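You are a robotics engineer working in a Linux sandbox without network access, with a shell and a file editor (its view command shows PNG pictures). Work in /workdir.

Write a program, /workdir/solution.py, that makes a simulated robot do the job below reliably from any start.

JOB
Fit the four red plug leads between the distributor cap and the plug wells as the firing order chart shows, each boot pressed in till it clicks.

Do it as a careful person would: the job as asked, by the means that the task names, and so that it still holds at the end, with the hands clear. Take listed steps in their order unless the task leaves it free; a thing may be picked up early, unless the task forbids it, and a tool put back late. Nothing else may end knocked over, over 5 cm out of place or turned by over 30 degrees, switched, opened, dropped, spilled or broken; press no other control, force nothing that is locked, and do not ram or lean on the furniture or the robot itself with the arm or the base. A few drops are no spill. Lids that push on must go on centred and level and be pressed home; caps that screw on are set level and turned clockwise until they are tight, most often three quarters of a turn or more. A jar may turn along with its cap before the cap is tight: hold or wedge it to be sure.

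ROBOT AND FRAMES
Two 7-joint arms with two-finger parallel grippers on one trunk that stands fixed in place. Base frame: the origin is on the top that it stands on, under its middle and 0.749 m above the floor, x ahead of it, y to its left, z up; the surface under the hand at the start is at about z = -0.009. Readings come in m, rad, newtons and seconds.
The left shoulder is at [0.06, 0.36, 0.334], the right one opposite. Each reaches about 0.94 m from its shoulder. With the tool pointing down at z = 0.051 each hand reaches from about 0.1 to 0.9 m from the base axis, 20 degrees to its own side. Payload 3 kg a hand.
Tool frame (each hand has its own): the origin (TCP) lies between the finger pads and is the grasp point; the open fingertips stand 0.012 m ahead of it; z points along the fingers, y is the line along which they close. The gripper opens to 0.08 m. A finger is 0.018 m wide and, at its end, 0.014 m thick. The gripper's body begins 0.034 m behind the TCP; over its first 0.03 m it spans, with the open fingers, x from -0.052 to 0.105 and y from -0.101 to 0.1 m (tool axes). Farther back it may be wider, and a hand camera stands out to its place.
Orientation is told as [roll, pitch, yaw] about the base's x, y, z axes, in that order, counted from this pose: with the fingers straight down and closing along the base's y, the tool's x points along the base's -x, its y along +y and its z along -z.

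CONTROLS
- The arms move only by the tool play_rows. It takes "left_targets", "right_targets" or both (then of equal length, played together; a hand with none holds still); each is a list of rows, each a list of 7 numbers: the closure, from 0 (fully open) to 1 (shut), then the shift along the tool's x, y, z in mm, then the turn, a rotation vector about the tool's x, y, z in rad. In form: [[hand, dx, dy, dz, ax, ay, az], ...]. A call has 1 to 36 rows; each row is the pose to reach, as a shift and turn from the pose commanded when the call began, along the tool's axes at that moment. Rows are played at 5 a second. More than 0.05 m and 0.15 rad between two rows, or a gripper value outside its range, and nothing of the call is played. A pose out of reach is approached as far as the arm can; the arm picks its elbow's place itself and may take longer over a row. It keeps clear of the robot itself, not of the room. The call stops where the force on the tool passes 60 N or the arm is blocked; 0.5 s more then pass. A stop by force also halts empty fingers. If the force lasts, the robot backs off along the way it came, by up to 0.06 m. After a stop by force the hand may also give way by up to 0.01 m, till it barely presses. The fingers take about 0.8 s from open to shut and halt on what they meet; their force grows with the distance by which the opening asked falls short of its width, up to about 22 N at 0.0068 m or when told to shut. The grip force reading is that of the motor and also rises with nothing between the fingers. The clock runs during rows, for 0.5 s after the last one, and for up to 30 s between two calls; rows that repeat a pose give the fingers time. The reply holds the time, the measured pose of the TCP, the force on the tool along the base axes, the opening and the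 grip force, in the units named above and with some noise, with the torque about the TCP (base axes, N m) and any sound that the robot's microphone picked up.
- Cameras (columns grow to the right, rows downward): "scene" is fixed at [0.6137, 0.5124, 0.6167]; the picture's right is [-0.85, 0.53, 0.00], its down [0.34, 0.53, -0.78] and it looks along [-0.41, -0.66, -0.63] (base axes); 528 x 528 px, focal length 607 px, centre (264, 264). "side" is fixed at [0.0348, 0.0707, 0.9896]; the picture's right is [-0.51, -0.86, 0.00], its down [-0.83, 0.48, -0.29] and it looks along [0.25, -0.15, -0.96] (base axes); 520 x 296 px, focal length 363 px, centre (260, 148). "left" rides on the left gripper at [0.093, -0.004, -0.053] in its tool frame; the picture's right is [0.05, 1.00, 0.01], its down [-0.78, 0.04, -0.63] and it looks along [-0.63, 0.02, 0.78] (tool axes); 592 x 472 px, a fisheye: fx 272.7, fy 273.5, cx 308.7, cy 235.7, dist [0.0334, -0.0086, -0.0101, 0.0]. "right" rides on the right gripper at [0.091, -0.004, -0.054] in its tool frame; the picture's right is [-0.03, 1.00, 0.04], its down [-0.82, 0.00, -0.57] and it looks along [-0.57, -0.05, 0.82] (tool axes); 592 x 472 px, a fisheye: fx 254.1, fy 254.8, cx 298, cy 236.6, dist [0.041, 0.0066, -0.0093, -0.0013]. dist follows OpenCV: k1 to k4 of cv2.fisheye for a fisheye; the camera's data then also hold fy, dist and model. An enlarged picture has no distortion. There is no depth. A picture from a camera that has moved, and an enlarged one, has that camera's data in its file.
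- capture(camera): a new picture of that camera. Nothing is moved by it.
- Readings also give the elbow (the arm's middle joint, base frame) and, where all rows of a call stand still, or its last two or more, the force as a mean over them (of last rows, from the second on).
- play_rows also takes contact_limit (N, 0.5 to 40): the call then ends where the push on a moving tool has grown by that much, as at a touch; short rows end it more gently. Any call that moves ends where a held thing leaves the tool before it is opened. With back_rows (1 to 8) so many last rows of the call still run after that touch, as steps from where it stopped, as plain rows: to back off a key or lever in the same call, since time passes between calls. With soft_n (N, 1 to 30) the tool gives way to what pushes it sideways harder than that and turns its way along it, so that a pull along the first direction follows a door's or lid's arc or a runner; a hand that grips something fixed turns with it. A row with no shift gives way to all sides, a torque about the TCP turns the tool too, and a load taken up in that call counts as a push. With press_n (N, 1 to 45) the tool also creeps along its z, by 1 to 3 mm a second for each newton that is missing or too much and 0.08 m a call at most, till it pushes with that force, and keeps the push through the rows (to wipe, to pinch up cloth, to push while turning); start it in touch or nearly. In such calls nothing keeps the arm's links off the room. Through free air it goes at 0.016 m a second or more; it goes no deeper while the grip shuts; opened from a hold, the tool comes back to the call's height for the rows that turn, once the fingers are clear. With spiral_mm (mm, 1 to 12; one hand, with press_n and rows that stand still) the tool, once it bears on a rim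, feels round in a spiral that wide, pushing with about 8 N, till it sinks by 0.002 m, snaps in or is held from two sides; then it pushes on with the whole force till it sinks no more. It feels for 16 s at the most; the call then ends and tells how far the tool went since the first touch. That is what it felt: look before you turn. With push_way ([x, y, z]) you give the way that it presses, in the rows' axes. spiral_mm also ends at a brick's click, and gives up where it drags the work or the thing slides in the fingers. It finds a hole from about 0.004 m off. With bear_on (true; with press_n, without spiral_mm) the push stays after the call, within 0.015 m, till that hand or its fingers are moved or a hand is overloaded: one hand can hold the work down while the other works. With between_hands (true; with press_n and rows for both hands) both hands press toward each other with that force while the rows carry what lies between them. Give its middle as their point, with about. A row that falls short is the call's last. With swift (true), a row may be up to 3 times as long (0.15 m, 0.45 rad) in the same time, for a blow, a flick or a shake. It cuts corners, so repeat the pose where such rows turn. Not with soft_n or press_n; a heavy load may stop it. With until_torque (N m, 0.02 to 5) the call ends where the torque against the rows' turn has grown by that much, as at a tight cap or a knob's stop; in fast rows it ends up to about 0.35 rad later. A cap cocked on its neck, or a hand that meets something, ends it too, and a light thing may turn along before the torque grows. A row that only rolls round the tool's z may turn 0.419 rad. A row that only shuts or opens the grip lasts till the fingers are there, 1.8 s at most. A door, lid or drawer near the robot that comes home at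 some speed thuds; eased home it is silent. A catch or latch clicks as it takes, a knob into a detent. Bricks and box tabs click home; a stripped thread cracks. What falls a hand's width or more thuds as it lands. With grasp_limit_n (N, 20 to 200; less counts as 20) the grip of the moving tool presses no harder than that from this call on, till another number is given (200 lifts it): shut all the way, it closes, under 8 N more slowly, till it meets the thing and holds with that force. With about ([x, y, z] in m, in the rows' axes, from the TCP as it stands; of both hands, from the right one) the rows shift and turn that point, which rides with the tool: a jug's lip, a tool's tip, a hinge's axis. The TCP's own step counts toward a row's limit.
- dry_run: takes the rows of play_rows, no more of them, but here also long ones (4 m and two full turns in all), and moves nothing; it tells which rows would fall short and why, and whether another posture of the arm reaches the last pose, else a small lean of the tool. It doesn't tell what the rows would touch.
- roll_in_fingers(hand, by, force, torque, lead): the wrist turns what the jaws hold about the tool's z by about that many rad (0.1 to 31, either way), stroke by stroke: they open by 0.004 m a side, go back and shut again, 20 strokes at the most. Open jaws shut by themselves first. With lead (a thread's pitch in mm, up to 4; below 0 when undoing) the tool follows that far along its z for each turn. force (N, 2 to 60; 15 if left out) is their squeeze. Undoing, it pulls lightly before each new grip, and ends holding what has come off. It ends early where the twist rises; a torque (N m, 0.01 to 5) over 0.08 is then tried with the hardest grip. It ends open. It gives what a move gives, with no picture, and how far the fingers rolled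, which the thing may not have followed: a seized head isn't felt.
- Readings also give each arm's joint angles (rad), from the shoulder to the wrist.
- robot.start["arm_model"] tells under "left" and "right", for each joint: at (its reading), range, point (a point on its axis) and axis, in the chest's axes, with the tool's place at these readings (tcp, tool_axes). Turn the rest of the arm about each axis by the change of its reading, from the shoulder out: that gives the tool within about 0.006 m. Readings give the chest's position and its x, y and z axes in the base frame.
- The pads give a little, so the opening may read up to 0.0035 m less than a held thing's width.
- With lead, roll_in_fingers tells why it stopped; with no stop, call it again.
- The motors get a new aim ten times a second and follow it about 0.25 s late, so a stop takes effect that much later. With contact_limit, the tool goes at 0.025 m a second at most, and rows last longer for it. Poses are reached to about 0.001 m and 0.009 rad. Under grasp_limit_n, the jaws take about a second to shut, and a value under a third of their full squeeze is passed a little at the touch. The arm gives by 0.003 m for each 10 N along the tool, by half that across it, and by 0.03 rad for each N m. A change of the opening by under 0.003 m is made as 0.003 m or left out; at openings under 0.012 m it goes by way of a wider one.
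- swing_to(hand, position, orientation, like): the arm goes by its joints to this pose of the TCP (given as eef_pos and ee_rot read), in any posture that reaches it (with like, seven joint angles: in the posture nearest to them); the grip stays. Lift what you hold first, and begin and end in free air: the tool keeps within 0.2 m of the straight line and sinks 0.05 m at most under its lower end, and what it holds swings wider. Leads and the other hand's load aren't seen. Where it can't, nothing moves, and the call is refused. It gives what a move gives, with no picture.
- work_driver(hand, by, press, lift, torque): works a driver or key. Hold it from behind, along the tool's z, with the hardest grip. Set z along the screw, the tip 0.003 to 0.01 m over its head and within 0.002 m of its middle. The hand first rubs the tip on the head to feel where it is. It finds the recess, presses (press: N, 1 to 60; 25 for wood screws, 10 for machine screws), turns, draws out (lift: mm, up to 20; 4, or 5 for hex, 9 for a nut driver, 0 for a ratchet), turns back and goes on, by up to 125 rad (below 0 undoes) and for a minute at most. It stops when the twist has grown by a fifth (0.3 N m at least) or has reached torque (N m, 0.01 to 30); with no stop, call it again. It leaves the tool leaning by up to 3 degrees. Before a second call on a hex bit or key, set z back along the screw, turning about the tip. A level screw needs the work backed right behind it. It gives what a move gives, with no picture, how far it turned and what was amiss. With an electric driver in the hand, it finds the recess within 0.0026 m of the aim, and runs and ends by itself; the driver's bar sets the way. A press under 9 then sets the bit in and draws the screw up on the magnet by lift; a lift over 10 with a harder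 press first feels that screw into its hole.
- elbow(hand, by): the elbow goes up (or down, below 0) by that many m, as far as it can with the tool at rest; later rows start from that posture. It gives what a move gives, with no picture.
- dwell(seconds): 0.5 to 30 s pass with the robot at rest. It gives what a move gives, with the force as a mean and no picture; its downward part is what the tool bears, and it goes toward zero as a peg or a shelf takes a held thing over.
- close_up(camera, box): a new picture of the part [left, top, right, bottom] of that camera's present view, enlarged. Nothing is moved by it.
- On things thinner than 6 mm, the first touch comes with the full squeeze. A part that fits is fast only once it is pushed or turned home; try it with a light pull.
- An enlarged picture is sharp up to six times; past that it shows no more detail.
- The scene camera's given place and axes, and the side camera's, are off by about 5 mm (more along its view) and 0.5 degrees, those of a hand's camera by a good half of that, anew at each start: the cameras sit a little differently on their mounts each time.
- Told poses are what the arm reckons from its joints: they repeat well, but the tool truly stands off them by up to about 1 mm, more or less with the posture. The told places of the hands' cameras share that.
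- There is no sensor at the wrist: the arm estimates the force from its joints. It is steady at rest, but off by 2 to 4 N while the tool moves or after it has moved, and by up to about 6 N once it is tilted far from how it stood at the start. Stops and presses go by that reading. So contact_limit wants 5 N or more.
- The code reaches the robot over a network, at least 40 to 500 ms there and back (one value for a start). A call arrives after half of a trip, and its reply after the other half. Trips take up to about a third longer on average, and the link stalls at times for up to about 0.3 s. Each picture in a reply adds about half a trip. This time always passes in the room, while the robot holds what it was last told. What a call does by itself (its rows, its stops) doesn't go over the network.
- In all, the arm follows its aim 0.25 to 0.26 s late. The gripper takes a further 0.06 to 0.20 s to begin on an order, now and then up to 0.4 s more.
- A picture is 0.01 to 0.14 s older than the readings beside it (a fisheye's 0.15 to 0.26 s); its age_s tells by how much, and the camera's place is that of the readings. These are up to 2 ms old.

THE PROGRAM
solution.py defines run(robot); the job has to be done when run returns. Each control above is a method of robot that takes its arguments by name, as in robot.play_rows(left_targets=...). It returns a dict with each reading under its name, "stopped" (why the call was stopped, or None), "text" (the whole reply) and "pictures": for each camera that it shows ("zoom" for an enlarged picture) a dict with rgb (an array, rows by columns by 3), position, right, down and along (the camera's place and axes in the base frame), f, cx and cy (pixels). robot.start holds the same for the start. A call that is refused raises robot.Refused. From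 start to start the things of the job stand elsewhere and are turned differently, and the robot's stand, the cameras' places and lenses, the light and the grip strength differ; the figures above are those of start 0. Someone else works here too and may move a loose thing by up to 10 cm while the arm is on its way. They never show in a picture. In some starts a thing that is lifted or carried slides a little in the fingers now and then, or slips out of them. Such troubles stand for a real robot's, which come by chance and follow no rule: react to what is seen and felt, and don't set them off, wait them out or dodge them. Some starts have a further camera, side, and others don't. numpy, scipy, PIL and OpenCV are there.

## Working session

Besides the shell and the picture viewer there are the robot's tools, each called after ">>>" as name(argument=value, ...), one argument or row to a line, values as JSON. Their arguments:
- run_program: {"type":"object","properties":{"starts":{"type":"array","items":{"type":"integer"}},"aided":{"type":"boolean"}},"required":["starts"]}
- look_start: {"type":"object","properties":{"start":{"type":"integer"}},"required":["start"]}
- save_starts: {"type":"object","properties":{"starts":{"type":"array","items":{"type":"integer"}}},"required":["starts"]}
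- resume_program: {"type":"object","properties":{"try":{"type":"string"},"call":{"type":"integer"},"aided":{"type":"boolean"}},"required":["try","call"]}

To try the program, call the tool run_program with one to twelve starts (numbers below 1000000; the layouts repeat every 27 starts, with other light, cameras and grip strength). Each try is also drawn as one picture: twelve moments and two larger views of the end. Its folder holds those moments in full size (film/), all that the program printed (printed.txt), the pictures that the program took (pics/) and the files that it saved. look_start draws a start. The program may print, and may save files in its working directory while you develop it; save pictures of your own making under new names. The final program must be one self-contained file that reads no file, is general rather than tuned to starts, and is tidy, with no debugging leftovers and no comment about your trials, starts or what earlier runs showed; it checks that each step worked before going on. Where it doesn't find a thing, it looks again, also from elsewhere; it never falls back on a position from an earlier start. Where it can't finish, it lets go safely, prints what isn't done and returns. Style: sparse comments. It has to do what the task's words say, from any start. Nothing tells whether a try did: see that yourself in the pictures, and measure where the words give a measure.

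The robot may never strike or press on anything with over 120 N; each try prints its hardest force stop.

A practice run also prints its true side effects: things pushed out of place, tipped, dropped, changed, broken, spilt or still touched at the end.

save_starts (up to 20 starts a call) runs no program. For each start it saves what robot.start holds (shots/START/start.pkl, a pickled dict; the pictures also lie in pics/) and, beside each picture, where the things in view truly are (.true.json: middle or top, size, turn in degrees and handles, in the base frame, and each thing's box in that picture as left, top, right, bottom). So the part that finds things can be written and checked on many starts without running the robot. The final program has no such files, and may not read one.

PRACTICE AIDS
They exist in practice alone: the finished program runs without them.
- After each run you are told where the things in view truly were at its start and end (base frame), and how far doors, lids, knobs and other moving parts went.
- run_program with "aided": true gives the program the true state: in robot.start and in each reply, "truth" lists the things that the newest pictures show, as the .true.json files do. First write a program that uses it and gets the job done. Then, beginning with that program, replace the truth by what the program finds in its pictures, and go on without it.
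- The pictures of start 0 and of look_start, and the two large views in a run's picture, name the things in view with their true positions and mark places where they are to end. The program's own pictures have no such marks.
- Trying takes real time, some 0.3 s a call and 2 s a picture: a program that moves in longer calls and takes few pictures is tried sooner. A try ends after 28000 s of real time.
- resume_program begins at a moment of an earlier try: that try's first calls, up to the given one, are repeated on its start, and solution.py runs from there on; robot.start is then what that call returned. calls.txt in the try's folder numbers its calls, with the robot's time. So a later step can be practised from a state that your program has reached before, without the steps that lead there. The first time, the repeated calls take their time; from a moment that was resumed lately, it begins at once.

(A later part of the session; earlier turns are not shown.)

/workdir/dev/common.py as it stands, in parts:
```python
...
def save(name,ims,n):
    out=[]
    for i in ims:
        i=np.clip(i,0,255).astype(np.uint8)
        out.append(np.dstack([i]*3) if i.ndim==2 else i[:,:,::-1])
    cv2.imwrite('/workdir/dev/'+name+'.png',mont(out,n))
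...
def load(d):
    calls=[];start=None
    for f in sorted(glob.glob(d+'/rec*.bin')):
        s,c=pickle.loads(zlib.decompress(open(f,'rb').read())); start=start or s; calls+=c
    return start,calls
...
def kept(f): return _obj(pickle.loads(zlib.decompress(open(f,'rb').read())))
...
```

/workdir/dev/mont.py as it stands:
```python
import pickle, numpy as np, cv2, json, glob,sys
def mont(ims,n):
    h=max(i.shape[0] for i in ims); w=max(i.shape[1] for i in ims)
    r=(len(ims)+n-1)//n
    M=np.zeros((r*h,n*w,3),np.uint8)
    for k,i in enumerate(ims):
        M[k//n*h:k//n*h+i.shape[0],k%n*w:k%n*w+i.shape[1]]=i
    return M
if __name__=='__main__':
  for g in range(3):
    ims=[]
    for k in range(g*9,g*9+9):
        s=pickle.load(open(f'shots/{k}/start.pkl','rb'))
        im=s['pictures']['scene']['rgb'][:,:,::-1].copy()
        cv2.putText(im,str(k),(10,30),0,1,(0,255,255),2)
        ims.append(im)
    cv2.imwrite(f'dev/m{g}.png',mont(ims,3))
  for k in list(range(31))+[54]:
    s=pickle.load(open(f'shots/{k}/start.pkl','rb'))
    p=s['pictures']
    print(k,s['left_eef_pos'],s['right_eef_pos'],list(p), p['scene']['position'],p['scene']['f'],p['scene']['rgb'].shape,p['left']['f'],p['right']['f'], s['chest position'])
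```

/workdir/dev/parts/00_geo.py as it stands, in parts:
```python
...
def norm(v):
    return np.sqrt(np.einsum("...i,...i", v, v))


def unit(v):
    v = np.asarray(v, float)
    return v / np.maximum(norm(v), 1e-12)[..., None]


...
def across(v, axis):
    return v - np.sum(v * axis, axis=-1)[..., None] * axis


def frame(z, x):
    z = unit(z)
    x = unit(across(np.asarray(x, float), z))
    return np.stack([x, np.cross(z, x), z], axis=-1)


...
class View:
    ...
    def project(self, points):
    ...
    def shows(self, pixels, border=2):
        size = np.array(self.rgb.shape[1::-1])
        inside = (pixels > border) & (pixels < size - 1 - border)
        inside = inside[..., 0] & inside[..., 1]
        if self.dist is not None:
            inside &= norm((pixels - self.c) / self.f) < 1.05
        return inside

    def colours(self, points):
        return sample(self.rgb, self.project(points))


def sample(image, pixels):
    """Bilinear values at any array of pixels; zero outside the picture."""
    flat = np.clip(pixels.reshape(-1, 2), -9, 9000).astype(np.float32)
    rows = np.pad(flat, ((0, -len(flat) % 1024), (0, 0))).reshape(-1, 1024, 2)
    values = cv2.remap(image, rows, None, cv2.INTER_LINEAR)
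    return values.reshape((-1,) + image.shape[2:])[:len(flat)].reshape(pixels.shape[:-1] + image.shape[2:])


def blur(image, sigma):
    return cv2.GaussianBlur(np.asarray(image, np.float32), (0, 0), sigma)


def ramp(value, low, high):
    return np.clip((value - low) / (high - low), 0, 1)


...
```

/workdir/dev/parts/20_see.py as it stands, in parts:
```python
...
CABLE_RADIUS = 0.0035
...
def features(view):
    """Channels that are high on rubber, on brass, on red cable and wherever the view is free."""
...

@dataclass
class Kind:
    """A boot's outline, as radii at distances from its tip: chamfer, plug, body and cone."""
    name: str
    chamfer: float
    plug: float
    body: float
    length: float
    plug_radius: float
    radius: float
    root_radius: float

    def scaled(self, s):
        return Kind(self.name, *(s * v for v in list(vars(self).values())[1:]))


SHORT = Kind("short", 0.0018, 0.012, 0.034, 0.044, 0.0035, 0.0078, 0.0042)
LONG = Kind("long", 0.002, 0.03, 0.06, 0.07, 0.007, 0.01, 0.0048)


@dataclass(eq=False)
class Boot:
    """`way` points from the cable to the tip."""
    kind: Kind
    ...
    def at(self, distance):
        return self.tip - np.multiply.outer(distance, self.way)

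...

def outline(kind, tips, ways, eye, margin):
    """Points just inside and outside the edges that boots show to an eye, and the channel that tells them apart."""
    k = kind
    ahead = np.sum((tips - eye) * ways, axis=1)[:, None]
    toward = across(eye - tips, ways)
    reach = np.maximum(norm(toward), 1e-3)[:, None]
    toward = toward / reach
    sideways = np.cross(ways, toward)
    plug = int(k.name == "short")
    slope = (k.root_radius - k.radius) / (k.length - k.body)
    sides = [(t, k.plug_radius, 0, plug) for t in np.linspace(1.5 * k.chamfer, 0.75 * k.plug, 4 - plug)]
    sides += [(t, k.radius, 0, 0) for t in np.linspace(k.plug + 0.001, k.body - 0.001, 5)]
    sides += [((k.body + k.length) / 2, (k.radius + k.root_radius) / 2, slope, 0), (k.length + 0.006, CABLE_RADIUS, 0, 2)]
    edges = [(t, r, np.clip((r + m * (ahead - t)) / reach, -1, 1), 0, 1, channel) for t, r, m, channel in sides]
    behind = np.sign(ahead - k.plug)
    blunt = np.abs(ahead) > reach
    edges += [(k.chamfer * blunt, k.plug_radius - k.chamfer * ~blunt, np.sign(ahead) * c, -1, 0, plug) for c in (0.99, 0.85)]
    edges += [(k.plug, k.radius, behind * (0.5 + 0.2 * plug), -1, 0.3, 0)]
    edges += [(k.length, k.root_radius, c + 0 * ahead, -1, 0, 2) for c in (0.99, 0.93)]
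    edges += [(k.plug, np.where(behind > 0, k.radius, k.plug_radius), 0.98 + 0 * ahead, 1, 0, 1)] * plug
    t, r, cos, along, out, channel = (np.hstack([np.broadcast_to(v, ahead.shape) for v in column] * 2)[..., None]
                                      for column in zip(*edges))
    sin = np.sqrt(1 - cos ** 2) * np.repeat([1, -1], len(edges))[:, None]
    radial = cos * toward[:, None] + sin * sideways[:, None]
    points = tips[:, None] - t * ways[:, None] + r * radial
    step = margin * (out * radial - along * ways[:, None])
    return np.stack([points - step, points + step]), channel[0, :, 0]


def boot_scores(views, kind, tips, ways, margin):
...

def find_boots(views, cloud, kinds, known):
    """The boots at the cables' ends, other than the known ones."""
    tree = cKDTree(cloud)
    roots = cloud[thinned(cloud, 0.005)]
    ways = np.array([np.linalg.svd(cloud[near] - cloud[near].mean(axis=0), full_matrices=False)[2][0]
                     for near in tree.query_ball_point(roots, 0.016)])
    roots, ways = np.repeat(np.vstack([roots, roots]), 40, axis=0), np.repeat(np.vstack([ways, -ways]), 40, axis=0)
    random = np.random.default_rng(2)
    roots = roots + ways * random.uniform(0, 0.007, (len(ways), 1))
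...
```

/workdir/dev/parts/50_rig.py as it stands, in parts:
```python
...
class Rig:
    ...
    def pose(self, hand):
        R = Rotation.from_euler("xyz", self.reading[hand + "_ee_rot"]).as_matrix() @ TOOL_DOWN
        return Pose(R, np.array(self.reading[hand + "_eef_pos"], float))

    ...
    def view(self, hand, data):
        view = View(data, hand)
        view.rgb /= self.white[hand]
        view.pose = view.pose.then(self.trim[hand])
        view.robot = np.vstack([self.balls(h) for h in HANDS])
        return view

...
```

View /workdir/dev/v.png

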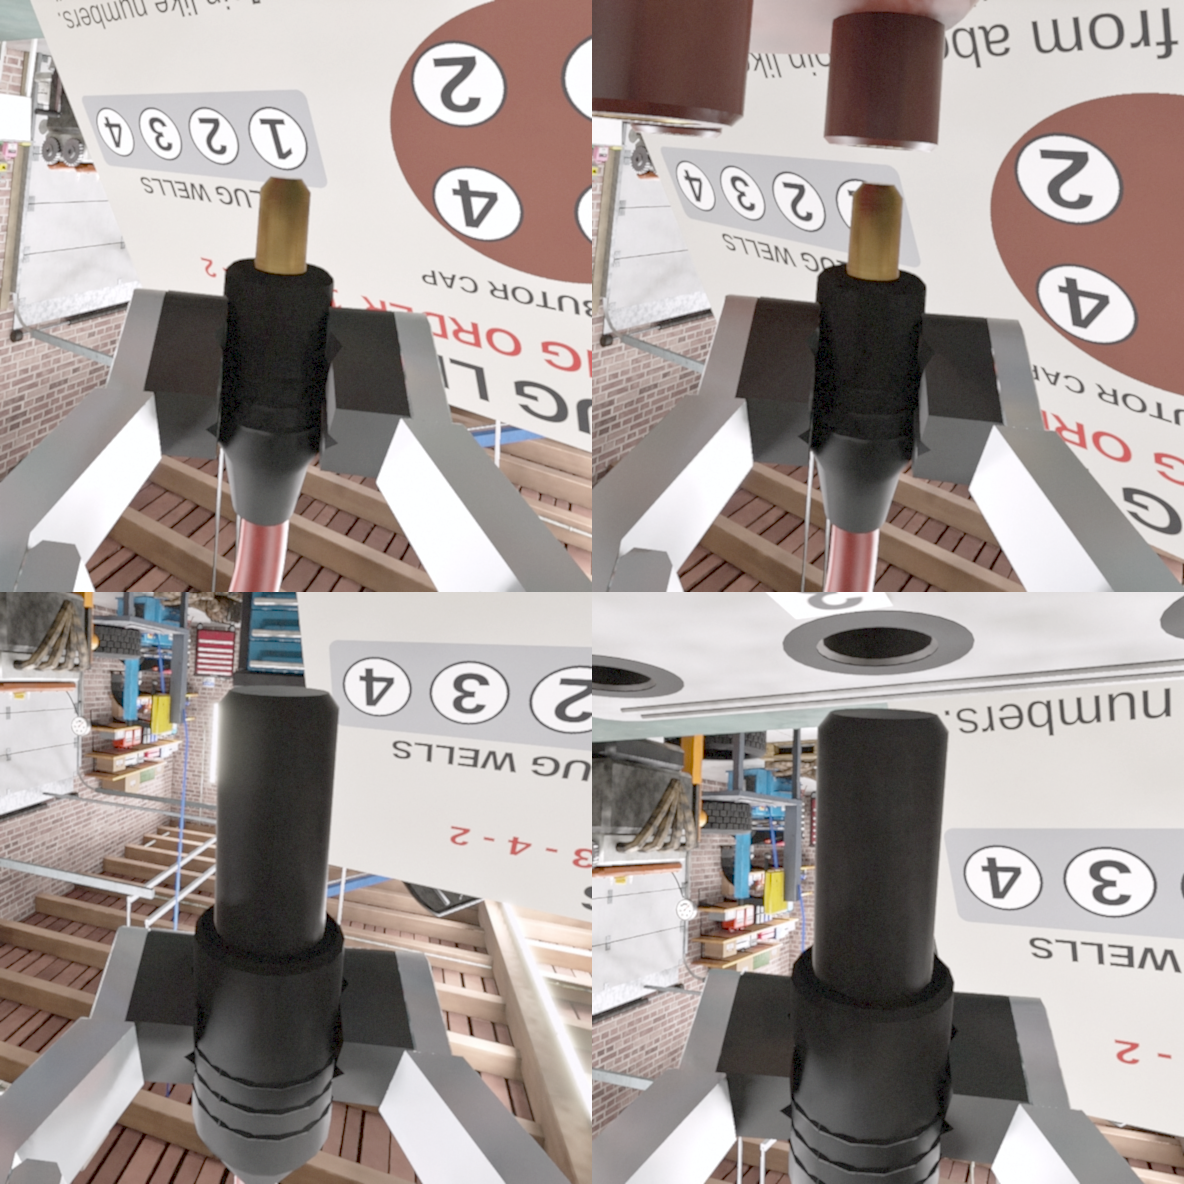

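```bash
cd /workdir && python3 - <<'E'
import re
p='dev/parts/20_see.py'; s=open(p).read()
s=s.replace("def outline(kind, tips, ways, eye, margin):","def outline(kind, tips, ways, eye, margin, density=1):")
s=s.replace("0.75 * k.plug, 4 - plug)]","0.75 * k.plug, density * (4 - plug))]")
s=s.replace("k.body - 0.001, 5)]","k.body - 0.001, 5 * density)]")
s=s.replace("""    sides += [((k.body + k.length) / 2, (k.radius + k.root_radius) / 2, slope, 0), (k.length + 0.006, CABLE_RADIUS, 0, 2)]
""","""    sides += [(t, k.radius + slope * (t - k.body), slope, 0) for t in np.linspace(k.body, k.length, density + 2)[1:-1]]
    sides += [(k.length + 0.006, CABLE_RADIUS, 0, 2)]
""")
open(p,'w').write(s)
E
cat > dev/c4.py <<'E'
exec(open('/workdir/dev/common.py').read())
# rectified profiles: width against axial place, using the planned pose
fs=[f for d in ('0','9','21') for f in sorted(glob.glob('runs/010_start%s/held*.bin'%d))[::2]]
ims=[]
for f in fs:
    v,h,s,p=kept(f); k=h.kind; sc=k.plug/(0.012 if k.name=='short' else .03)
    to=unit(across(v.pose.p-h.tip,h.way)); sd=np.cross(h.way,to)
    t=np.arange(-0.012,0.06,0.0001)*sc; u=np.arange(-0.013,0.013,0.0001)*sc
    im=v.colours(h.tip-t[:,None,None]*h.way+u[None,:,None]*sd); im=np.ascontiguousarray(255*(np.clip(im,0,255)/255)**.5)
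    for y in range(20,720,50): cv2.line(im,(0,y),(12+10*(y==120),y),(0,255,0),1)
    ims.append(im); print(f,sc,h.way)
save('v',[ims[i] for i in (0,2,3,6,7)],5)
E
python3 dev/c4.py
```

```text
runs/010_start0/held062.bin 1.0031376102190224 [0.766  0.     0.6428]
runs/010_start0/held103.bin 1.0031376102190224 [0.766  0.     0.6428]
runs/010_start0/held145.bin 1.0031376102190224 [ 0.8988 -0.      0.4384]
runs/010_start9/held061.bin 1.072229632864047 [ 0.766  -0.      0.6428]
runs/010_start9/held103.bin 1.072229632864047 [0.766  0.     0.6428]
runs/010_start9/held202.bin 1.072229632864047 [ 0.8387 -0.      0.5446]
runs/010_start9/held276.bin 1.072229632864047 [0.8988 0.     0.4384]
runs/010_start21/held061.bin 1.0954696316146688 [ 0.766  -0.      0.6428]
runs/010_start21/held147.bin 1.0954696316146688 [0.8988 0.     0.4384]
runs/010_start21/held188.bin 1.0954696316146688 [0.766  0.     0.6428]
```

View /workdir/dev/v.png

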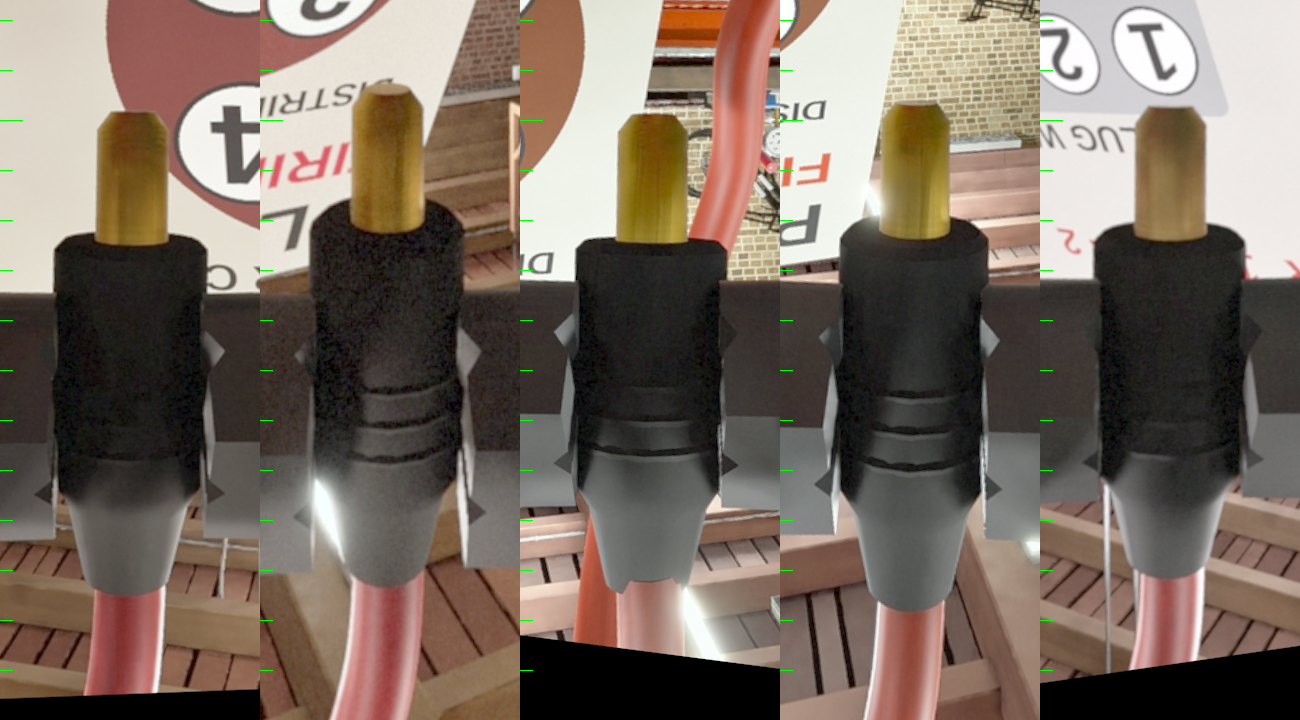

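```bash
cd /workdir && cat > dev/c5.py <<'E'
exec(open('/workdir/dev/common.py').read())
fs=['runs/010_start21/held147.bin','runs/010_start21/held149.bin']
ims=[]
for f in fs:
    v,h,s,p=kept(f); h=kept(fs[1])[2]; k=h.kind; sc=k.plug/.03
    to=unit(across(v.pose.p-h.tip,h.way)); sd=np.cross(h.way,to)
    t=np.arange(-0.012,0.085,0.0001)*sc; u=np.arange(-0.016,0.016,0.0001)*sc
    im=v.colours(h.tip-t[:,None,None]*h.way+u[None,:,None]*sd); im=np.ascontiguousarray(255*(np.clip(im,0,255)/255)**.5)
    for y in range(20,970,50): cv2.line(im,(0,y),(12+10*(y==120),y),(0,255,0),1)
    ims.append(im)
v,b,h=kept('runs/010_start21/pre138.bin')
to=unit(across(v.pose.p-h.tip,h.way)); sd=np.cross(h.way,to)
im=v.colours(h.tip-t[:,None,None]*h.way+u[None,:,None]*sd); ims.append(255*(np.clip(im,0,255)/255)**.5)
o=kept('runs/010_start21/scan04.bin'); h=o['seated'][1]
for v in o['views']:
    print(unit(v.pose.p-h.tip)@h.way)
print(sc)
save('v',ims,3)
E
python3 dev/c5.py; python3 - <<'E'
import json
for s in (0,9,21,1,2):
    t=json.load(open('/workdir/shots/%d/pics/000_scene.true.json'%s))
    t=t['things'] if isinstance(t,dict) and 'things' in t else t
    print(s,[(x['name'][:5],x.get('size')) for x in t if 'boot' in x['name']])
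E
```

```text
-0.7149750409768594
-0.7852714072171365
-0.8086236567616244
-0.8875648371086572
-0.9862863669613232
-0.9800015769576333
1.0954696316146688
0 [('short', [0.016, 0.016, 0.044]), ('long ', [0.02, 0.02, 0.07]), ('short', [0.016, 0.016, 0.044]), ('long ', [0.02, 0.02, 0.07]), ('short', [0.016, 0.016, 0.044]), ('long ', [0.02, 0.02, 0.07]), ('short', [0.016, 0.016, 0.044]), ('long ', [0.02, 0.02, 0.07])]
9 [('short', [0.017, 0.017, 0.047]), ('long ', [0.022, 0.022, 0.075]), ('short', [0.017, 0.017, 0.047]), ('long ', [0.022, 0.022, 0.075]), ('short', [0.017, 0.017, 0.047]), ('long ', [0.022, 0.022, 0.075]), ('short', [0.017, 0.017, 0.047]), ('long ', [0.022, 0.022, 0.075])]
21 [('short', [0.017, 0.017, 0.048]), ('long ', [0.022, 0.022, 0.077]), ('short', [0.017, 0.017, 0.048]), ('long ', [0.022, 0.022, 0.077]), ('short', [0.017, 0.017, 0.048]), ('long ', [0.022, 0.022, 0.077]), ('short', [0.017, 0.017, 0.048]), ('long ', [0.022, 0.022, 0.077])]
1 [('short', [0.016, 0.016, 0.045]), ('long ', [0.02, 0.02, 0.071]), ('short', [0.016, 0.016, 0.045]), ('long ', [0.02, 0.02, 0.071]), ('short', [0.016, 0.016, 0.045]), ('long ', [0.02, 0.02, 0.071]), ('short', [0.016, 0.016, 0.045]), ('long ', [0.02, 0.02, 0.071])]
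2 [('short', [0.018, 0.018, 0.052]), ('long ', [0.024, 0.024, 0.082]), ('short', [0.018, 0.018, 0.052]), ('long ', [0.024, 0.024, 0.082]), ('short', [0.018, 0.018, 0.052]), ('long ', [0.024, 0.024, 0.082]), ('short', [0.018, 0.018, 0.052]), ('long ', [0.024, 0.024, 0.082])]
```

View /workdir/dev/v.png

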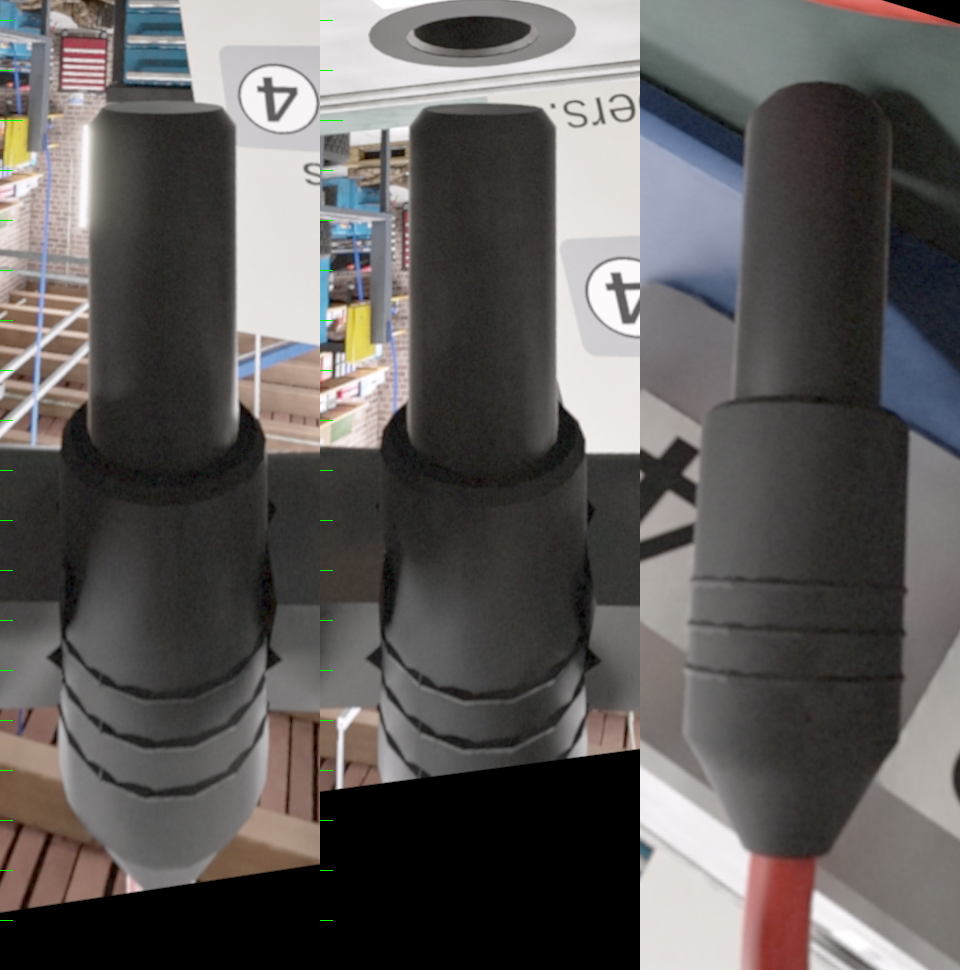

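```bash
cd /workdir && python3 - <<'E'
p='dev/parts/20_see.py'; s=open(p).read()
a=s.index("@dataclass\nclass Kind"); b=s.index("@dataclass(eq=False)\nclass Boot")
s=s[:a]+'''@dataclass
class Kind:
    """A boot's outline: where its chamfer, plug, body and cone end, counted from the tip, and their radii."""
    name: str
    chamfer: float
    plug: float
    body: float
    length: float
    tip_radius: float
    plug_radius: float
    radius: float
    cone_radius: float
    root_radius: float

    def scaled(self, s):
        return Kind(self.name, *(s * v for v in list(vars(self).values())[1:]))


SHORT = Kind("short", 0.0018, 0.0129, 0.036, 0.0475, 0.0022, 0.0035, 0.0075, 0.0068, 0.0042)
LONG = Kind("long", 0.002, 0.031, 0.062, 0.073, 0.0055, 0.007, 0.01, 0.0095, 0.0042)


'''+s[b:]
s=s.replace("slope = (k.root_radius - k.radius) / (k.length - k.body)","slope = (k.root_radius - k.cone_radius) / (k.length - k.body)")
s=s.replace("[(t, k.radius + slope * (t - k.body), slope, 0) for t in np.linspace(k.body, k.length, density + 2)[1:-1]]",
 "[(k.length - d, k.root_radius - slope * d, slope, 0) for d in np.linspace(0, 0.009, density + 2)[1:-1]]")
s=s.replace("(k.chamfer * blunt, k.plug_radius - k.chamfer * ~blunt, np.sign(ahead) * c, -1, 0, plug) for c in (0.99, 0.85)]",
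 "(k.chamfer * blunt, np.where(blunt, k.plug_radius, k.tip_radius), np.sign(ahead) * c, -1, 0, plug)\n              for c in (0.99, 0.85)]")
open(p,'w').write(s)
E
sed -n '/^def outline/,/^def boot_scores/p' dev/parts/20_see.py
```

```text
def outline(kind, tips, ways, eye, margin, density=1):
    """Points just inside and outside the edges that boots show to an eye, and the channel that tells them apart."""
    k = kind
    ahead = np.sum((tips - eye) * ways, axis=1)[:, None]
    toward = across(eye - tips, ways)
    reach = np.maximum(norm(toward), 1e-3)[:, None]
    toward = toward / reach
    sideways = np.cross(ways, toward)
    plug = int(k.name == "short")
    slope = (k.root_radius - k.cone_radius) / (k.length - k.body)
    sides = [(t, k.plug_radius, 0, plug) for t in np.linspace(1.5 * k.chamfer, 0.75 * k.plug, density * (4 - plug))]
    sides += [(t, k.radius, 0, 0) for t in np.linspace(k.plug + 0.001, k.body - 0.001, 5 * density)]
    sides += [(k.length - d, k.root_radius - slope * d, slope, 0) for d in np.linspace(0, 0.009, density + 2)[1:-1]]
    sides += [(k.length + 0.006, CABLE_RADIUS, 0, 2)]
    edges = [(t, r, np.clip((r + m * (ahead - t)) / reach, -1, 1), 0, 1, channel) for t, r, m, channel in sides]
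    behind = np.sign(ahead - k.plug)
    blunt = np.abs(ahead) > reach
    edges += [(k.chamfer * blunt, np.where(blunt, k.plug_radius, k.tip_radius), np.sign(ahead) * c, -1, 0, plug)
              for c in (0.99, 0.85)]
    edges += [(k.plug, k.radius, behind * (0.5 + 0.2 * plug), -1, 0.3, 0)]
    edges += [(k.length, k.root_radius, c + 0 * ahead, -1, 0, 2) for c in (0.99, 0.93)]
    edges += [(k.plug, np.where(behind > 0, k.radius, k.plug_radius), 0.98 + 0 * ahead, 1, 0, 1)] * plug
    t, r, cos, along, out, channel = (np.hstack([np.broadcast_to(v, ahead.shape) for v in column] * 2)[..., None]
                                      for column in zip(*edges))
    sin = np.sqrt(1 - cos ** 2) * np.repeat([1, -1], len(edges))[:, None]
    radial = cos * toward[:, None] + sin * sideways[:, None]
    points = tips[:, None] - t * ways[:, None] + r * radial
    step = margin * (out * radial - along * ways[:, None])
    return np.stack([points - step, points + step]), channel[0, :, 0]


def boot_scores(views, kind, tips, ways, margin):
```

```bash
cd /workdir && python3 - <<'E'
p='dev/parts/20_see.py'; s=open(p).read()
a=s.index("def find_boots(")
s=s[:a]+'''def true_edges(view, boot, reach):
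    """Where the picture has the boot's edges, within `reach` of its outline: pixels, normals and weights."""
    points, channel = outline(boot.kind, boot.tip[None], boot.way[None], view.pose.p, reach, 4)
    inner, outer = view.project(points[:, 0])
    share, rows = np.linspace(0, 1, 61), np.arange(len(inner))
    pixels = inner[:, None] + share[:, None] * (outer - inner)[:, None]
    pace = 60 / norm(outer - inner)[:, None]
    signal = sample(blur(features(view), 1.2), pixels)[rows, :, channel]
    steep = norm(np.gradient(sample(blur(view.rgb, 1), pixels), axis=1)) * pace
    steep = ndimage.gaussian_filter1d(steep, 0.7 * pace.mean(), axis=1)
    falling = np.maximum(-np.gradient(signal, axis=1) * pace, 0)
    peak = np.argmax(np.sqrt(steep * falling) * np.exp(-6 * (share - 0.5) ** 2), axis=1)
    around = steep * (np.abs(np.arange(61) - peak[:, None]) < 3 * pace)
    mass = np.maximum(around - 0.6 * around.max(axis=1)[:, None], 1e-9)
    found = inner + (mass @ share / mass.sum(axis=1))[:, None] * (outer - inner)
    weights = ramp(steep[rows, peak], 3, 25) * ramp(falling[rows, peak], 0.5, 2) * view.shows(inner) * view.shows(outer)
    return found, unit(outer - inner), weights


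def measure_held(view, guess):
    """The boot's pose in the fingers, from one picture taken in tool axes, and the share of its edges that fit."""
    kind, grip = guess.kind, guess.tip @ guess.way
    axes = frame(guess.way, [0, 1, 0])

    def posed(x):
        way = unit(guess.way + axes[:, :2] @ x[3:])
        return Boot(kind, guess.at(grip) + axes @ x[:3] + grip * way, way)

    def misses(x, found, normals):
        boot = posed(x)
        pixels = view.project(outline(kind, boot.tip[None], boot.way[None], view.pose.p, 0, 4)[0][0, 0])
        return np.sum((pixels - found) * normals, axis=1) * 0.1 / view.f[0]

    def residuals(x, found, normals, weights, noise):
        off = misses(x, found, normals) / noise
        return np.append(0.5 * weights * off / np.sqrt(1 + off ** 2 / 6), x / spread)

    spread = np.array([0.001, 0.002, 0.005, 0.03, 0.12])
    starts = np.random.default_rng(4).normal(0, spread, (3000, 5))
    boots = [posed(x) for x in starts]
    scores = boot_scores([view], kind, np.array([b.tip for b in boots]), np.array([b.way for b in boots]), 0.0012)
    fits = []
    for x in starts[np.argsort(0.005 * norm(starts / spread) ** 2 - scores)[:6]]:
        for reach, noise in ((0.003, 4e-4), (0.0015, 1.5e-4), (0.0008, 6e-5), (0.0008, 4e-5)):
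            edges = true_edges(view, posed(x), reach)
            x = least_squares(residuals, x, x_scale=spread, max_nfev=8, args=(*edges, noise)).x
        boot = posed(x)
        boot.score = np.mean(np.sqrt(edges[2]) * np.exp(-(misses(x, *edges[:2]) / 1.5e-4) ** 2))
        fits.append(boot)
    return max(fits, key=lambda boot: boot.score)


'''+s[a:]
open(p,'w').write(s)
E
cat > dev/c6.py <<'E'
exec(open('/workdir/dev/common.py').read())
def show(v,s,size=440,reach=.0008):
    im=np.ascontiguousarray(255*(np.clip(v.rgb,0,255)/255)**.6)
    f,n,w=true_edges(v,s,reach); p=v.project(outline(s.kind,s.tip[None],s.way[None],v.pose.p,0,4)[0][0,0])
    for a,b,c in zip(p,f,w):
        cv2.circle(im,tuple(np.round(a).astype(int)),1,(0,255,0),-1)
        if c>.15: cv2.line(im,tuple(np.round(a).astype(int)),tuple(np.round(a+10*(b-a)).astype(int)),(255,0,255),1)
    return cv2.resize(im,(size,size),interpolation=cv2.INTER_AREA)
def rekind(h,sc): return Boot((SHORT if h.kind.name=='short' else LONG).scaled(sc),h.tip,h.way)
if __name__=='__main__':
  ims=[]
  for d in ('0','9','21'):
    sc=kept('runs/010_start%s/scan00.bin'%d)['stand'].scale
    for i,f in enumerate(sorted(glob.glob('runs/010_start%s/held*.bin'%d))):
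        v,h,s,p=kept(f)
        if i%2==0: g=rekind(h,sc)
        t=time.time(); s=measure_held(v,g)
        A=frame(g.way,[0,1,0]); gr=g.tip@g.way
        print(f[9:],'%.2f'%s.score,'grip',(s.at(gr)-g.at(gr))@A*1000,'tip',(s.tip-g.tip)@A*1000,'tilt',np.degrees(s.way@A)[:2].round(1),'%.1fs'%(time.time()-t))
        ims.append(show(v,s))
  save('v',[ims[i] for i in (0,4,6,10,16,18)],3)
E
python3 dev/c6.py
```

```text
start0/held062.bin 0.40 grip [-0.2592 -2.0494  0.8765] tip [ 0.2733 -2.4973  0.868 ] tilt [ 1.1 -0.9] 1.6s
start0/held064.bin 0.39 grip [-0.432  -3.2635  1.3397] tip [ 0.1219 -1.1976  1.2594] tilt [1.1 4.1] 1.6s
start0/held103.bin 0.42 grip [-0.5923 -3.3684  1.8937] tip [-0.1453 -1.1755  1.8058] tilt [0.9 4.4] 1.6s
start0/held105.bin 0.49 grip [-0.4926  0.1207  2.7434] tip [-0.1759 -1.7783  2.6783] tilt [ 0.6 -3.8] 1.6s
start0/held145.bin 0.50 grip [-0.3405 -0.894   4.2284] tip [-0.3459 -2.5315  4.1814] tilt [-0.  -3.3] 1.6s
start0/held147.bin 0.44 grip [ 0.3324 -0.1469  2.2627] tip [ 0.0787 -3.0565  2.1128] tilt [-0.5 -5.8] 1.6s
start9/held061.bin 0.42 grip [-0.3114 -0.6204  1.1973] tip [0.3518 0.4884 1.1689] tilt [1.3 2.2] 1.6s
start9/held063.bin 0.41 grip [-0.4919 -0.3757  1.4242] tip [ 0.0124 -0.2128  1.4194] tilt [1.  0.3] 1.6s
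start9/held103.bin 0.44 grip [-0.3617 -1.6321  3.5141] tip [-0.8507 -5.868   3.2029] tilt [-1.  -8.3] 1.5s
start9/held105.bin 0.46 grip [-0.4993 -1.8652  4.8494] tip [-1.0963 -4.0553  4.7615] tilt [-1.2 -4.3] 1.4s
start9/held202.bin 0.46 grip [ 0.1236 -1.2883  7.587 ] tip [1.2426 3.2226 7.2168] tilt [2.2 8.8] 1.4s
start9/held204.bin 0.44 grip [-0.0472  0.1267  8.2556] tip [ 1.1275 -1.0434  8.2087] tilt [ 2.3 -2.3] 1.4s
start9/held276.bin 0.31 grip [-0.1176  1.9549  0.3448] tip [0.6565 1.4516 0.3303] tilt [ 1.5 -1. ] 1.4s
start9/held278.bin 0.48 grip [-0.5358  0.8627  0.9978] tip [0.0557 0.5267 0.9899] tilt [ 1.2 -0.7] 1.5s
start21/held061.bin 0.46 grip [-0.1908 -1.5579  1.97  ] tip [-0.0063 -1.1724  1.9669] tilt [0.4 0.7] 1.5s
start21/held063.bin 0.44 grip [0.1206 1.5954 1.9788] tip [-0.2368 -1.1008  1.8538] tilt [-0.7 -5.2] 1.5s
start21/held147.bin 0.34 grip [-0.0368 -2.7612 -1.7011] tip [ -1.6958 -10.4209  -2.2885] tilt [-1.8 -8.3] 1.6s
start21/held149.bin 0.37 grip [-0.2409 -3.0118 -0.5366] tip [ -1.6418 -10.2853  -1.0609] tilt [-1.5 -7.9] 1.6s
start21/held188.bin 0.45 grip [ 0.8763 -3.2765  8.0913] tip [ 0.4076 -0.7055  7.9759] tilt [-0.9  5. ] 1.3s
start21/held190.bin 0.42 grip [ 0.1065 -1.7052  9.1428] tip [-0.1193 -4.1339  9.0423] tilt [-0.4 -4.7] 1.4s
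```

View /workdir/dev/v.png

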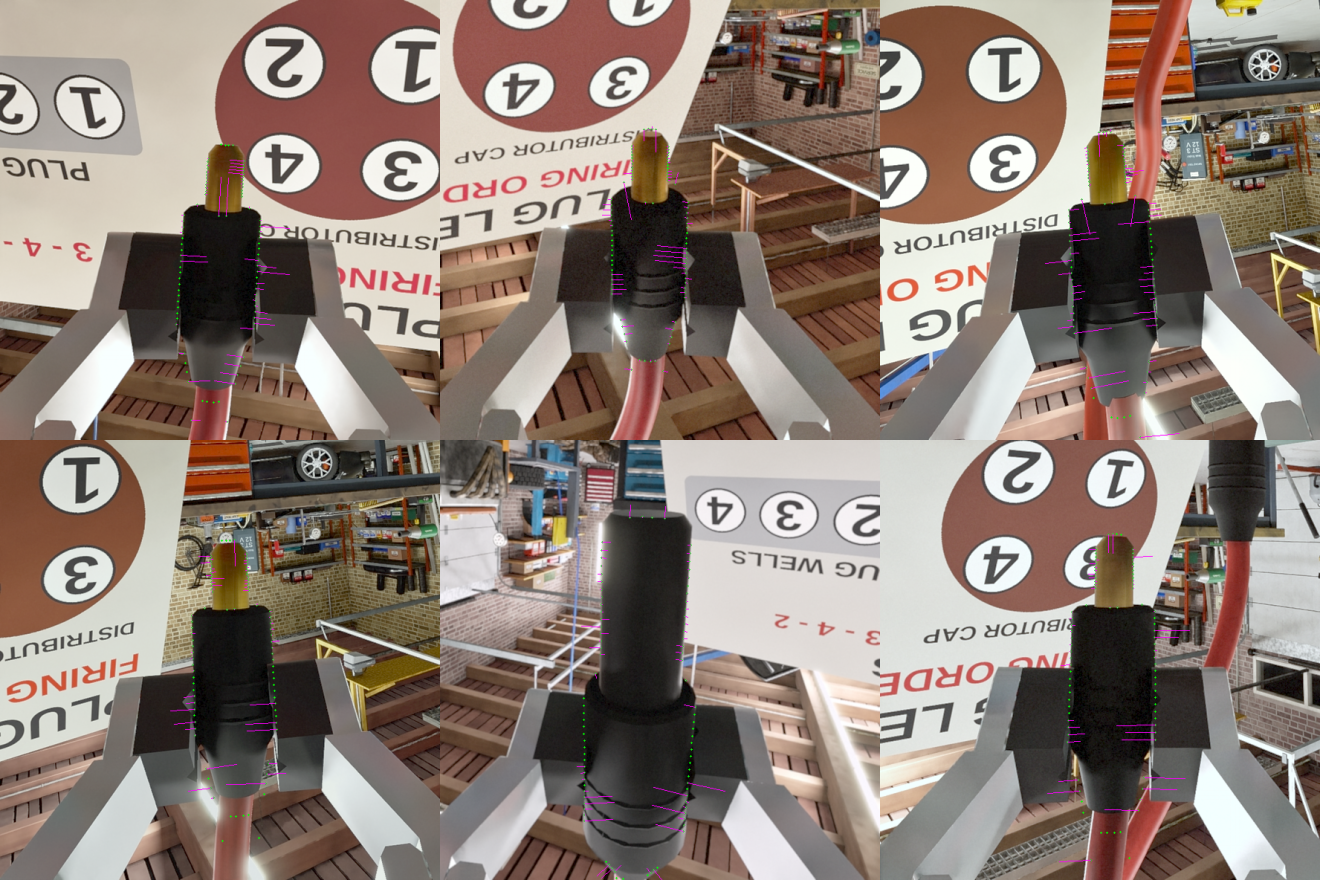

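```bash
cd /workdir && cat dev/parts/60_survey.py; sed -n 1,30p dev/parts/10_stand.py
```

```text
# ---------------------------------------------------------------- getting to know the work

def locate_stand(rig):
    def both(goals):
        lines = {h: rig.pose(h).line_to(goals[h], 0.04, 0.13) for h in HANDS}
        n = max(map(len, lines.values())) + 1
        rows = {h + "_targets": rig.rows(h, lines[h] + [goals[h]] * (n - len(lines[h]))) for h in HANDS}
        if rig.take(rig.robot.play_rows(**rows)):
            raise Trouble("the arms were stopped on their way up")

    both({h: Pose(rig.pose(h).R, np.append(rig.pose(h).p[:2], 0.38)) for h in HANDS})
    views = []
    for x, y, pitch in ((0.42, 0.21, 0.75), (0.3, 0.21, 0.3), (0.45, 0.35, 0.6), (0.36, 0.16, 0.5)):
        both({h: Pose(turn([0, pitch, 0]) @ TOOL_DOWN, np.array([x, side * y, 0.37]))
              for h, side in zip(HANDS, (1, -1))})
        views += [rig.look(h) for h in HANDS]
        if len(views) == 2:
            for view in views:
                rig.white[view.camera] = white_of(view)
                view.rgb /= rig.white[view.camera]
        else:
            rig.stand = find_stand(views)
            if rig.stand:
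                return
    raise Trouble("the engine stand was not found")


def measure_stand(rig):
    """Measure the holes from several sides with both cameras; gives the pictures."""
    stand = rig.stand
    wells, cap = stand.holes[:4].mean(axis=0), stand.holes[4:].mean(axis=0)
    middle = 0.62 * wells + 0.38 * cap
    shots = [(middle, [0, 0, 0.3], 0, 0.17), (cap, [-0.02, 0.03, 0.19], 1.1, 0.06),
             (wells, [-0.02, -0.04, 0.2], -1.1, 0.11), (middle, [-0.17, 0, 0.24], 0, 0.17)]
    views = []
    for hand, other in (HANDS, HANDS[::-1]):
        rig.park(other)
        for target, offset, yaw, radius in shots:
            if rig.peer(hand, target + stand.pose.R @ offset, target, stand.pose.R @ turn(-yaw * UP)[:, 1], 0.2):
                views.append(rig.zoom(hand, target, radius * stand.scale))
    rig.stand, rig.trim = adjust(views, [spot_holes(view, stand, 0.02) for view in views], stand)
    for view in views:
        view.pose = view.pose.then(rig.trim[view.camera])
    return views


def read_wiring(rig, views):
    """The (number, tower, well) of each lead, those of the far towers first."""
    stand = rig.stand
    for hand, y in (("right", 0.05), ("right", -0.12), ("left", 0.22), ("left", 0.0), ("left", 0.35), ("right", -0.3)):
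        rig.park(other_hand(hand))
        target = stand.pose.world(np.array([0.14, y, 0.12]))
        if rig.peer(hand, stand.pose.world(np.array([-0.17, 0.7 * y, 0.36])), target, stand.pose.R[:, 1]):
            clockwise = read_chart(rig.zoom(hand, target, 0.3))
            if clockwise:
                break
    else:
        raise Trouble("the chart could not be read")
    first, wells = ringed_tower(views, stand), read_wells(views, stand)
    wiring = [(n, 4 + (first + clockwise.index(n) - clockwise.index(1)) % 4, wells.index(n)) for n in (1, 2, 3, 4)]
    return sorted(wiring, key=lambda item: (-TOWERS[item[1] - 4, 0], item[2]))


def scan(rig):
    """Pictures of the bench from six places."""
    views = []
    sides = {"left": (0.22, (0.17, 0.31, 0.46)), "right": (-0.13, (0.2, 0.37, 0.52))}
    for hand in sorted(HANDS, key=lambda h: abs(rig.pose(h).p[1] - rig.stand.pose.p[1]) + rig.pose(h).p[2]):
        offset, places = sides[hand]
        y = rig.stand.pose.p[1] + offset
        for x in places:
            target = np.array([0.29, y - 0.15 * offset, 0.05])
            if rig.peer(hand, np.array([x, y, 0.46]) + rig.random.normal(0, 0.012, 3), target):
                enlarged = rig.zoom(hand, target, 0.35)
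                views.append(fused(rig.look(hand), enlarged))
    return views


def bystanders(views, stand):
    """Spheres that cover the light things beside and behind the stand, which hide the bench in every picture."""
    local = grid(np.arange(-0.3, 0.2, 0.008), np.arange(-0.44, 0.42, 0.008), np.arange(0.005, 0.14, 0.01))
    points = stand.pose.world(local)
    seen = hidden = 0
    for view in views:
        pixels = view.project(points)
        free = sample(features(view), pixels)[..., 3] > 0.9
        light = sample(cv2.morphologyEx(view.rgb.min(axis=-1), cv2.MORPH_CLOSE, np.ones((5, 5))), pixels)
        if free[..., 0].any():
            seen, hidden = seen + free, hidden + free * (light > 1.6 * np.median(light[..., 0][free[..., 0]]))
    solid = (seen >= 3) & (hidden >= 0.8 * seen)
    solid[..., :3] = ndimage.binary_opening(solid[..., 2], np.ones((2, 2)))[..., None]
    solid = np.minimum.accumulate(solid, axis=-1)
    x, y = local[..., 0] / stand.scale, local[..., 1] / stand.scale
    apart = (x > 0.06) | (y < -0.2) | ((x > 0) & (y > 0.2))
    return spheres(points[solid & ~ndimage.binary_erosion(solid) & apart] - 0.005 * UP, 0.009)


@dataclass
class Bench:
    """How the leads lie at present."""
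    cloud: np.ndarray
    boots: list
    leads: list
    things: np.ndarray
    table: float

    def obstacles(self, without=None):
        """Spheres for what must not be touched, and for the cables in the air, which give way."""
        cloud = np.vstack([self.cloud] + [lead.line for lead in self.leads])
        boots = self.boots
        if without:
            cloud = cloud[sphere_gap(cloud, spheres(without.line, 0)) > 0.0065]
            boots = [boot for boot in boots if boot is not without.short and boot is not without.long or boot.seated]
        low = cloud[:, 2] < self.table + 0.025
        hard = [self.things, spheres(cloud[low], CABLE_RADIUS)] + [boot.balls() for boot in boots]
        return np.vstack(hard), spheres(cloud[~low], CABLE_RADIUS)

    def burden(self, lead):
        """How much of a lead lies under other loose ones."""
        count = 0
        for other in self.leads:
            if other is not lead and not other.long.seated:
                offset = other.line[:, None] - lead.line
                close = (norm(offset[..., :2]) < 0.007) & (offset[..., 2] < 0.02)
                count += max(0, np.sum(close & (offset[..., 2] > 0.003)) - np.sum(close & (offset[..., 2] < -0.003)))
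        return count


def study(views, stand, seated):
    cloud = cable_cloud(views, stand)
    if len(cloud) < 20:
        raise Trouble("no leads are in view")
    boots = seated + find_boots(views, cloud, [SHORT.scaled(stand.scale), LONG.scaled(stand.scale)], seated)
    return Bench(cloud, boots, link_boots(views, boots), bystanders(views, stand), stand.table)


# ---------------------------------------------------------------- the engine stand

def white_of(view):
    """Colour cast of a camera, from the brightest surfaces that it sees."""
    light = view.rgb.sum(axis=2)
    usable = view.rgb.max(axis=2) < 250
    pixels = view.rgb[usable & (light >= np.percentile(light[usable], 85))]
    return np.median(pixels / pixels.mean(axis=1)[:, None], axis=0)


# Proportions of the stand, for a plate of this length; the boots scale with it.
PLATE_LENGTH = 0.383
WELLS = np.array([[0, -0.0015 - 0.048 * k, 0.0615] for k in range(4)])
TOWERS = np.array([[x * 0.0208, 0.1043 + y * 0.0208, 0.0777] for x, y in ((-1, 1), (1, 1), (1, -1), (-1, -1))])


@dataclass
class Stand:
    """`holes` holds the wells, from the cap outward, then the towers, clockwise from above."""
    pose: Pose
    scale: float
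    holes: np.ndarray

    @property
    def table(self):
        return self.pose.p[2]

    @property
```

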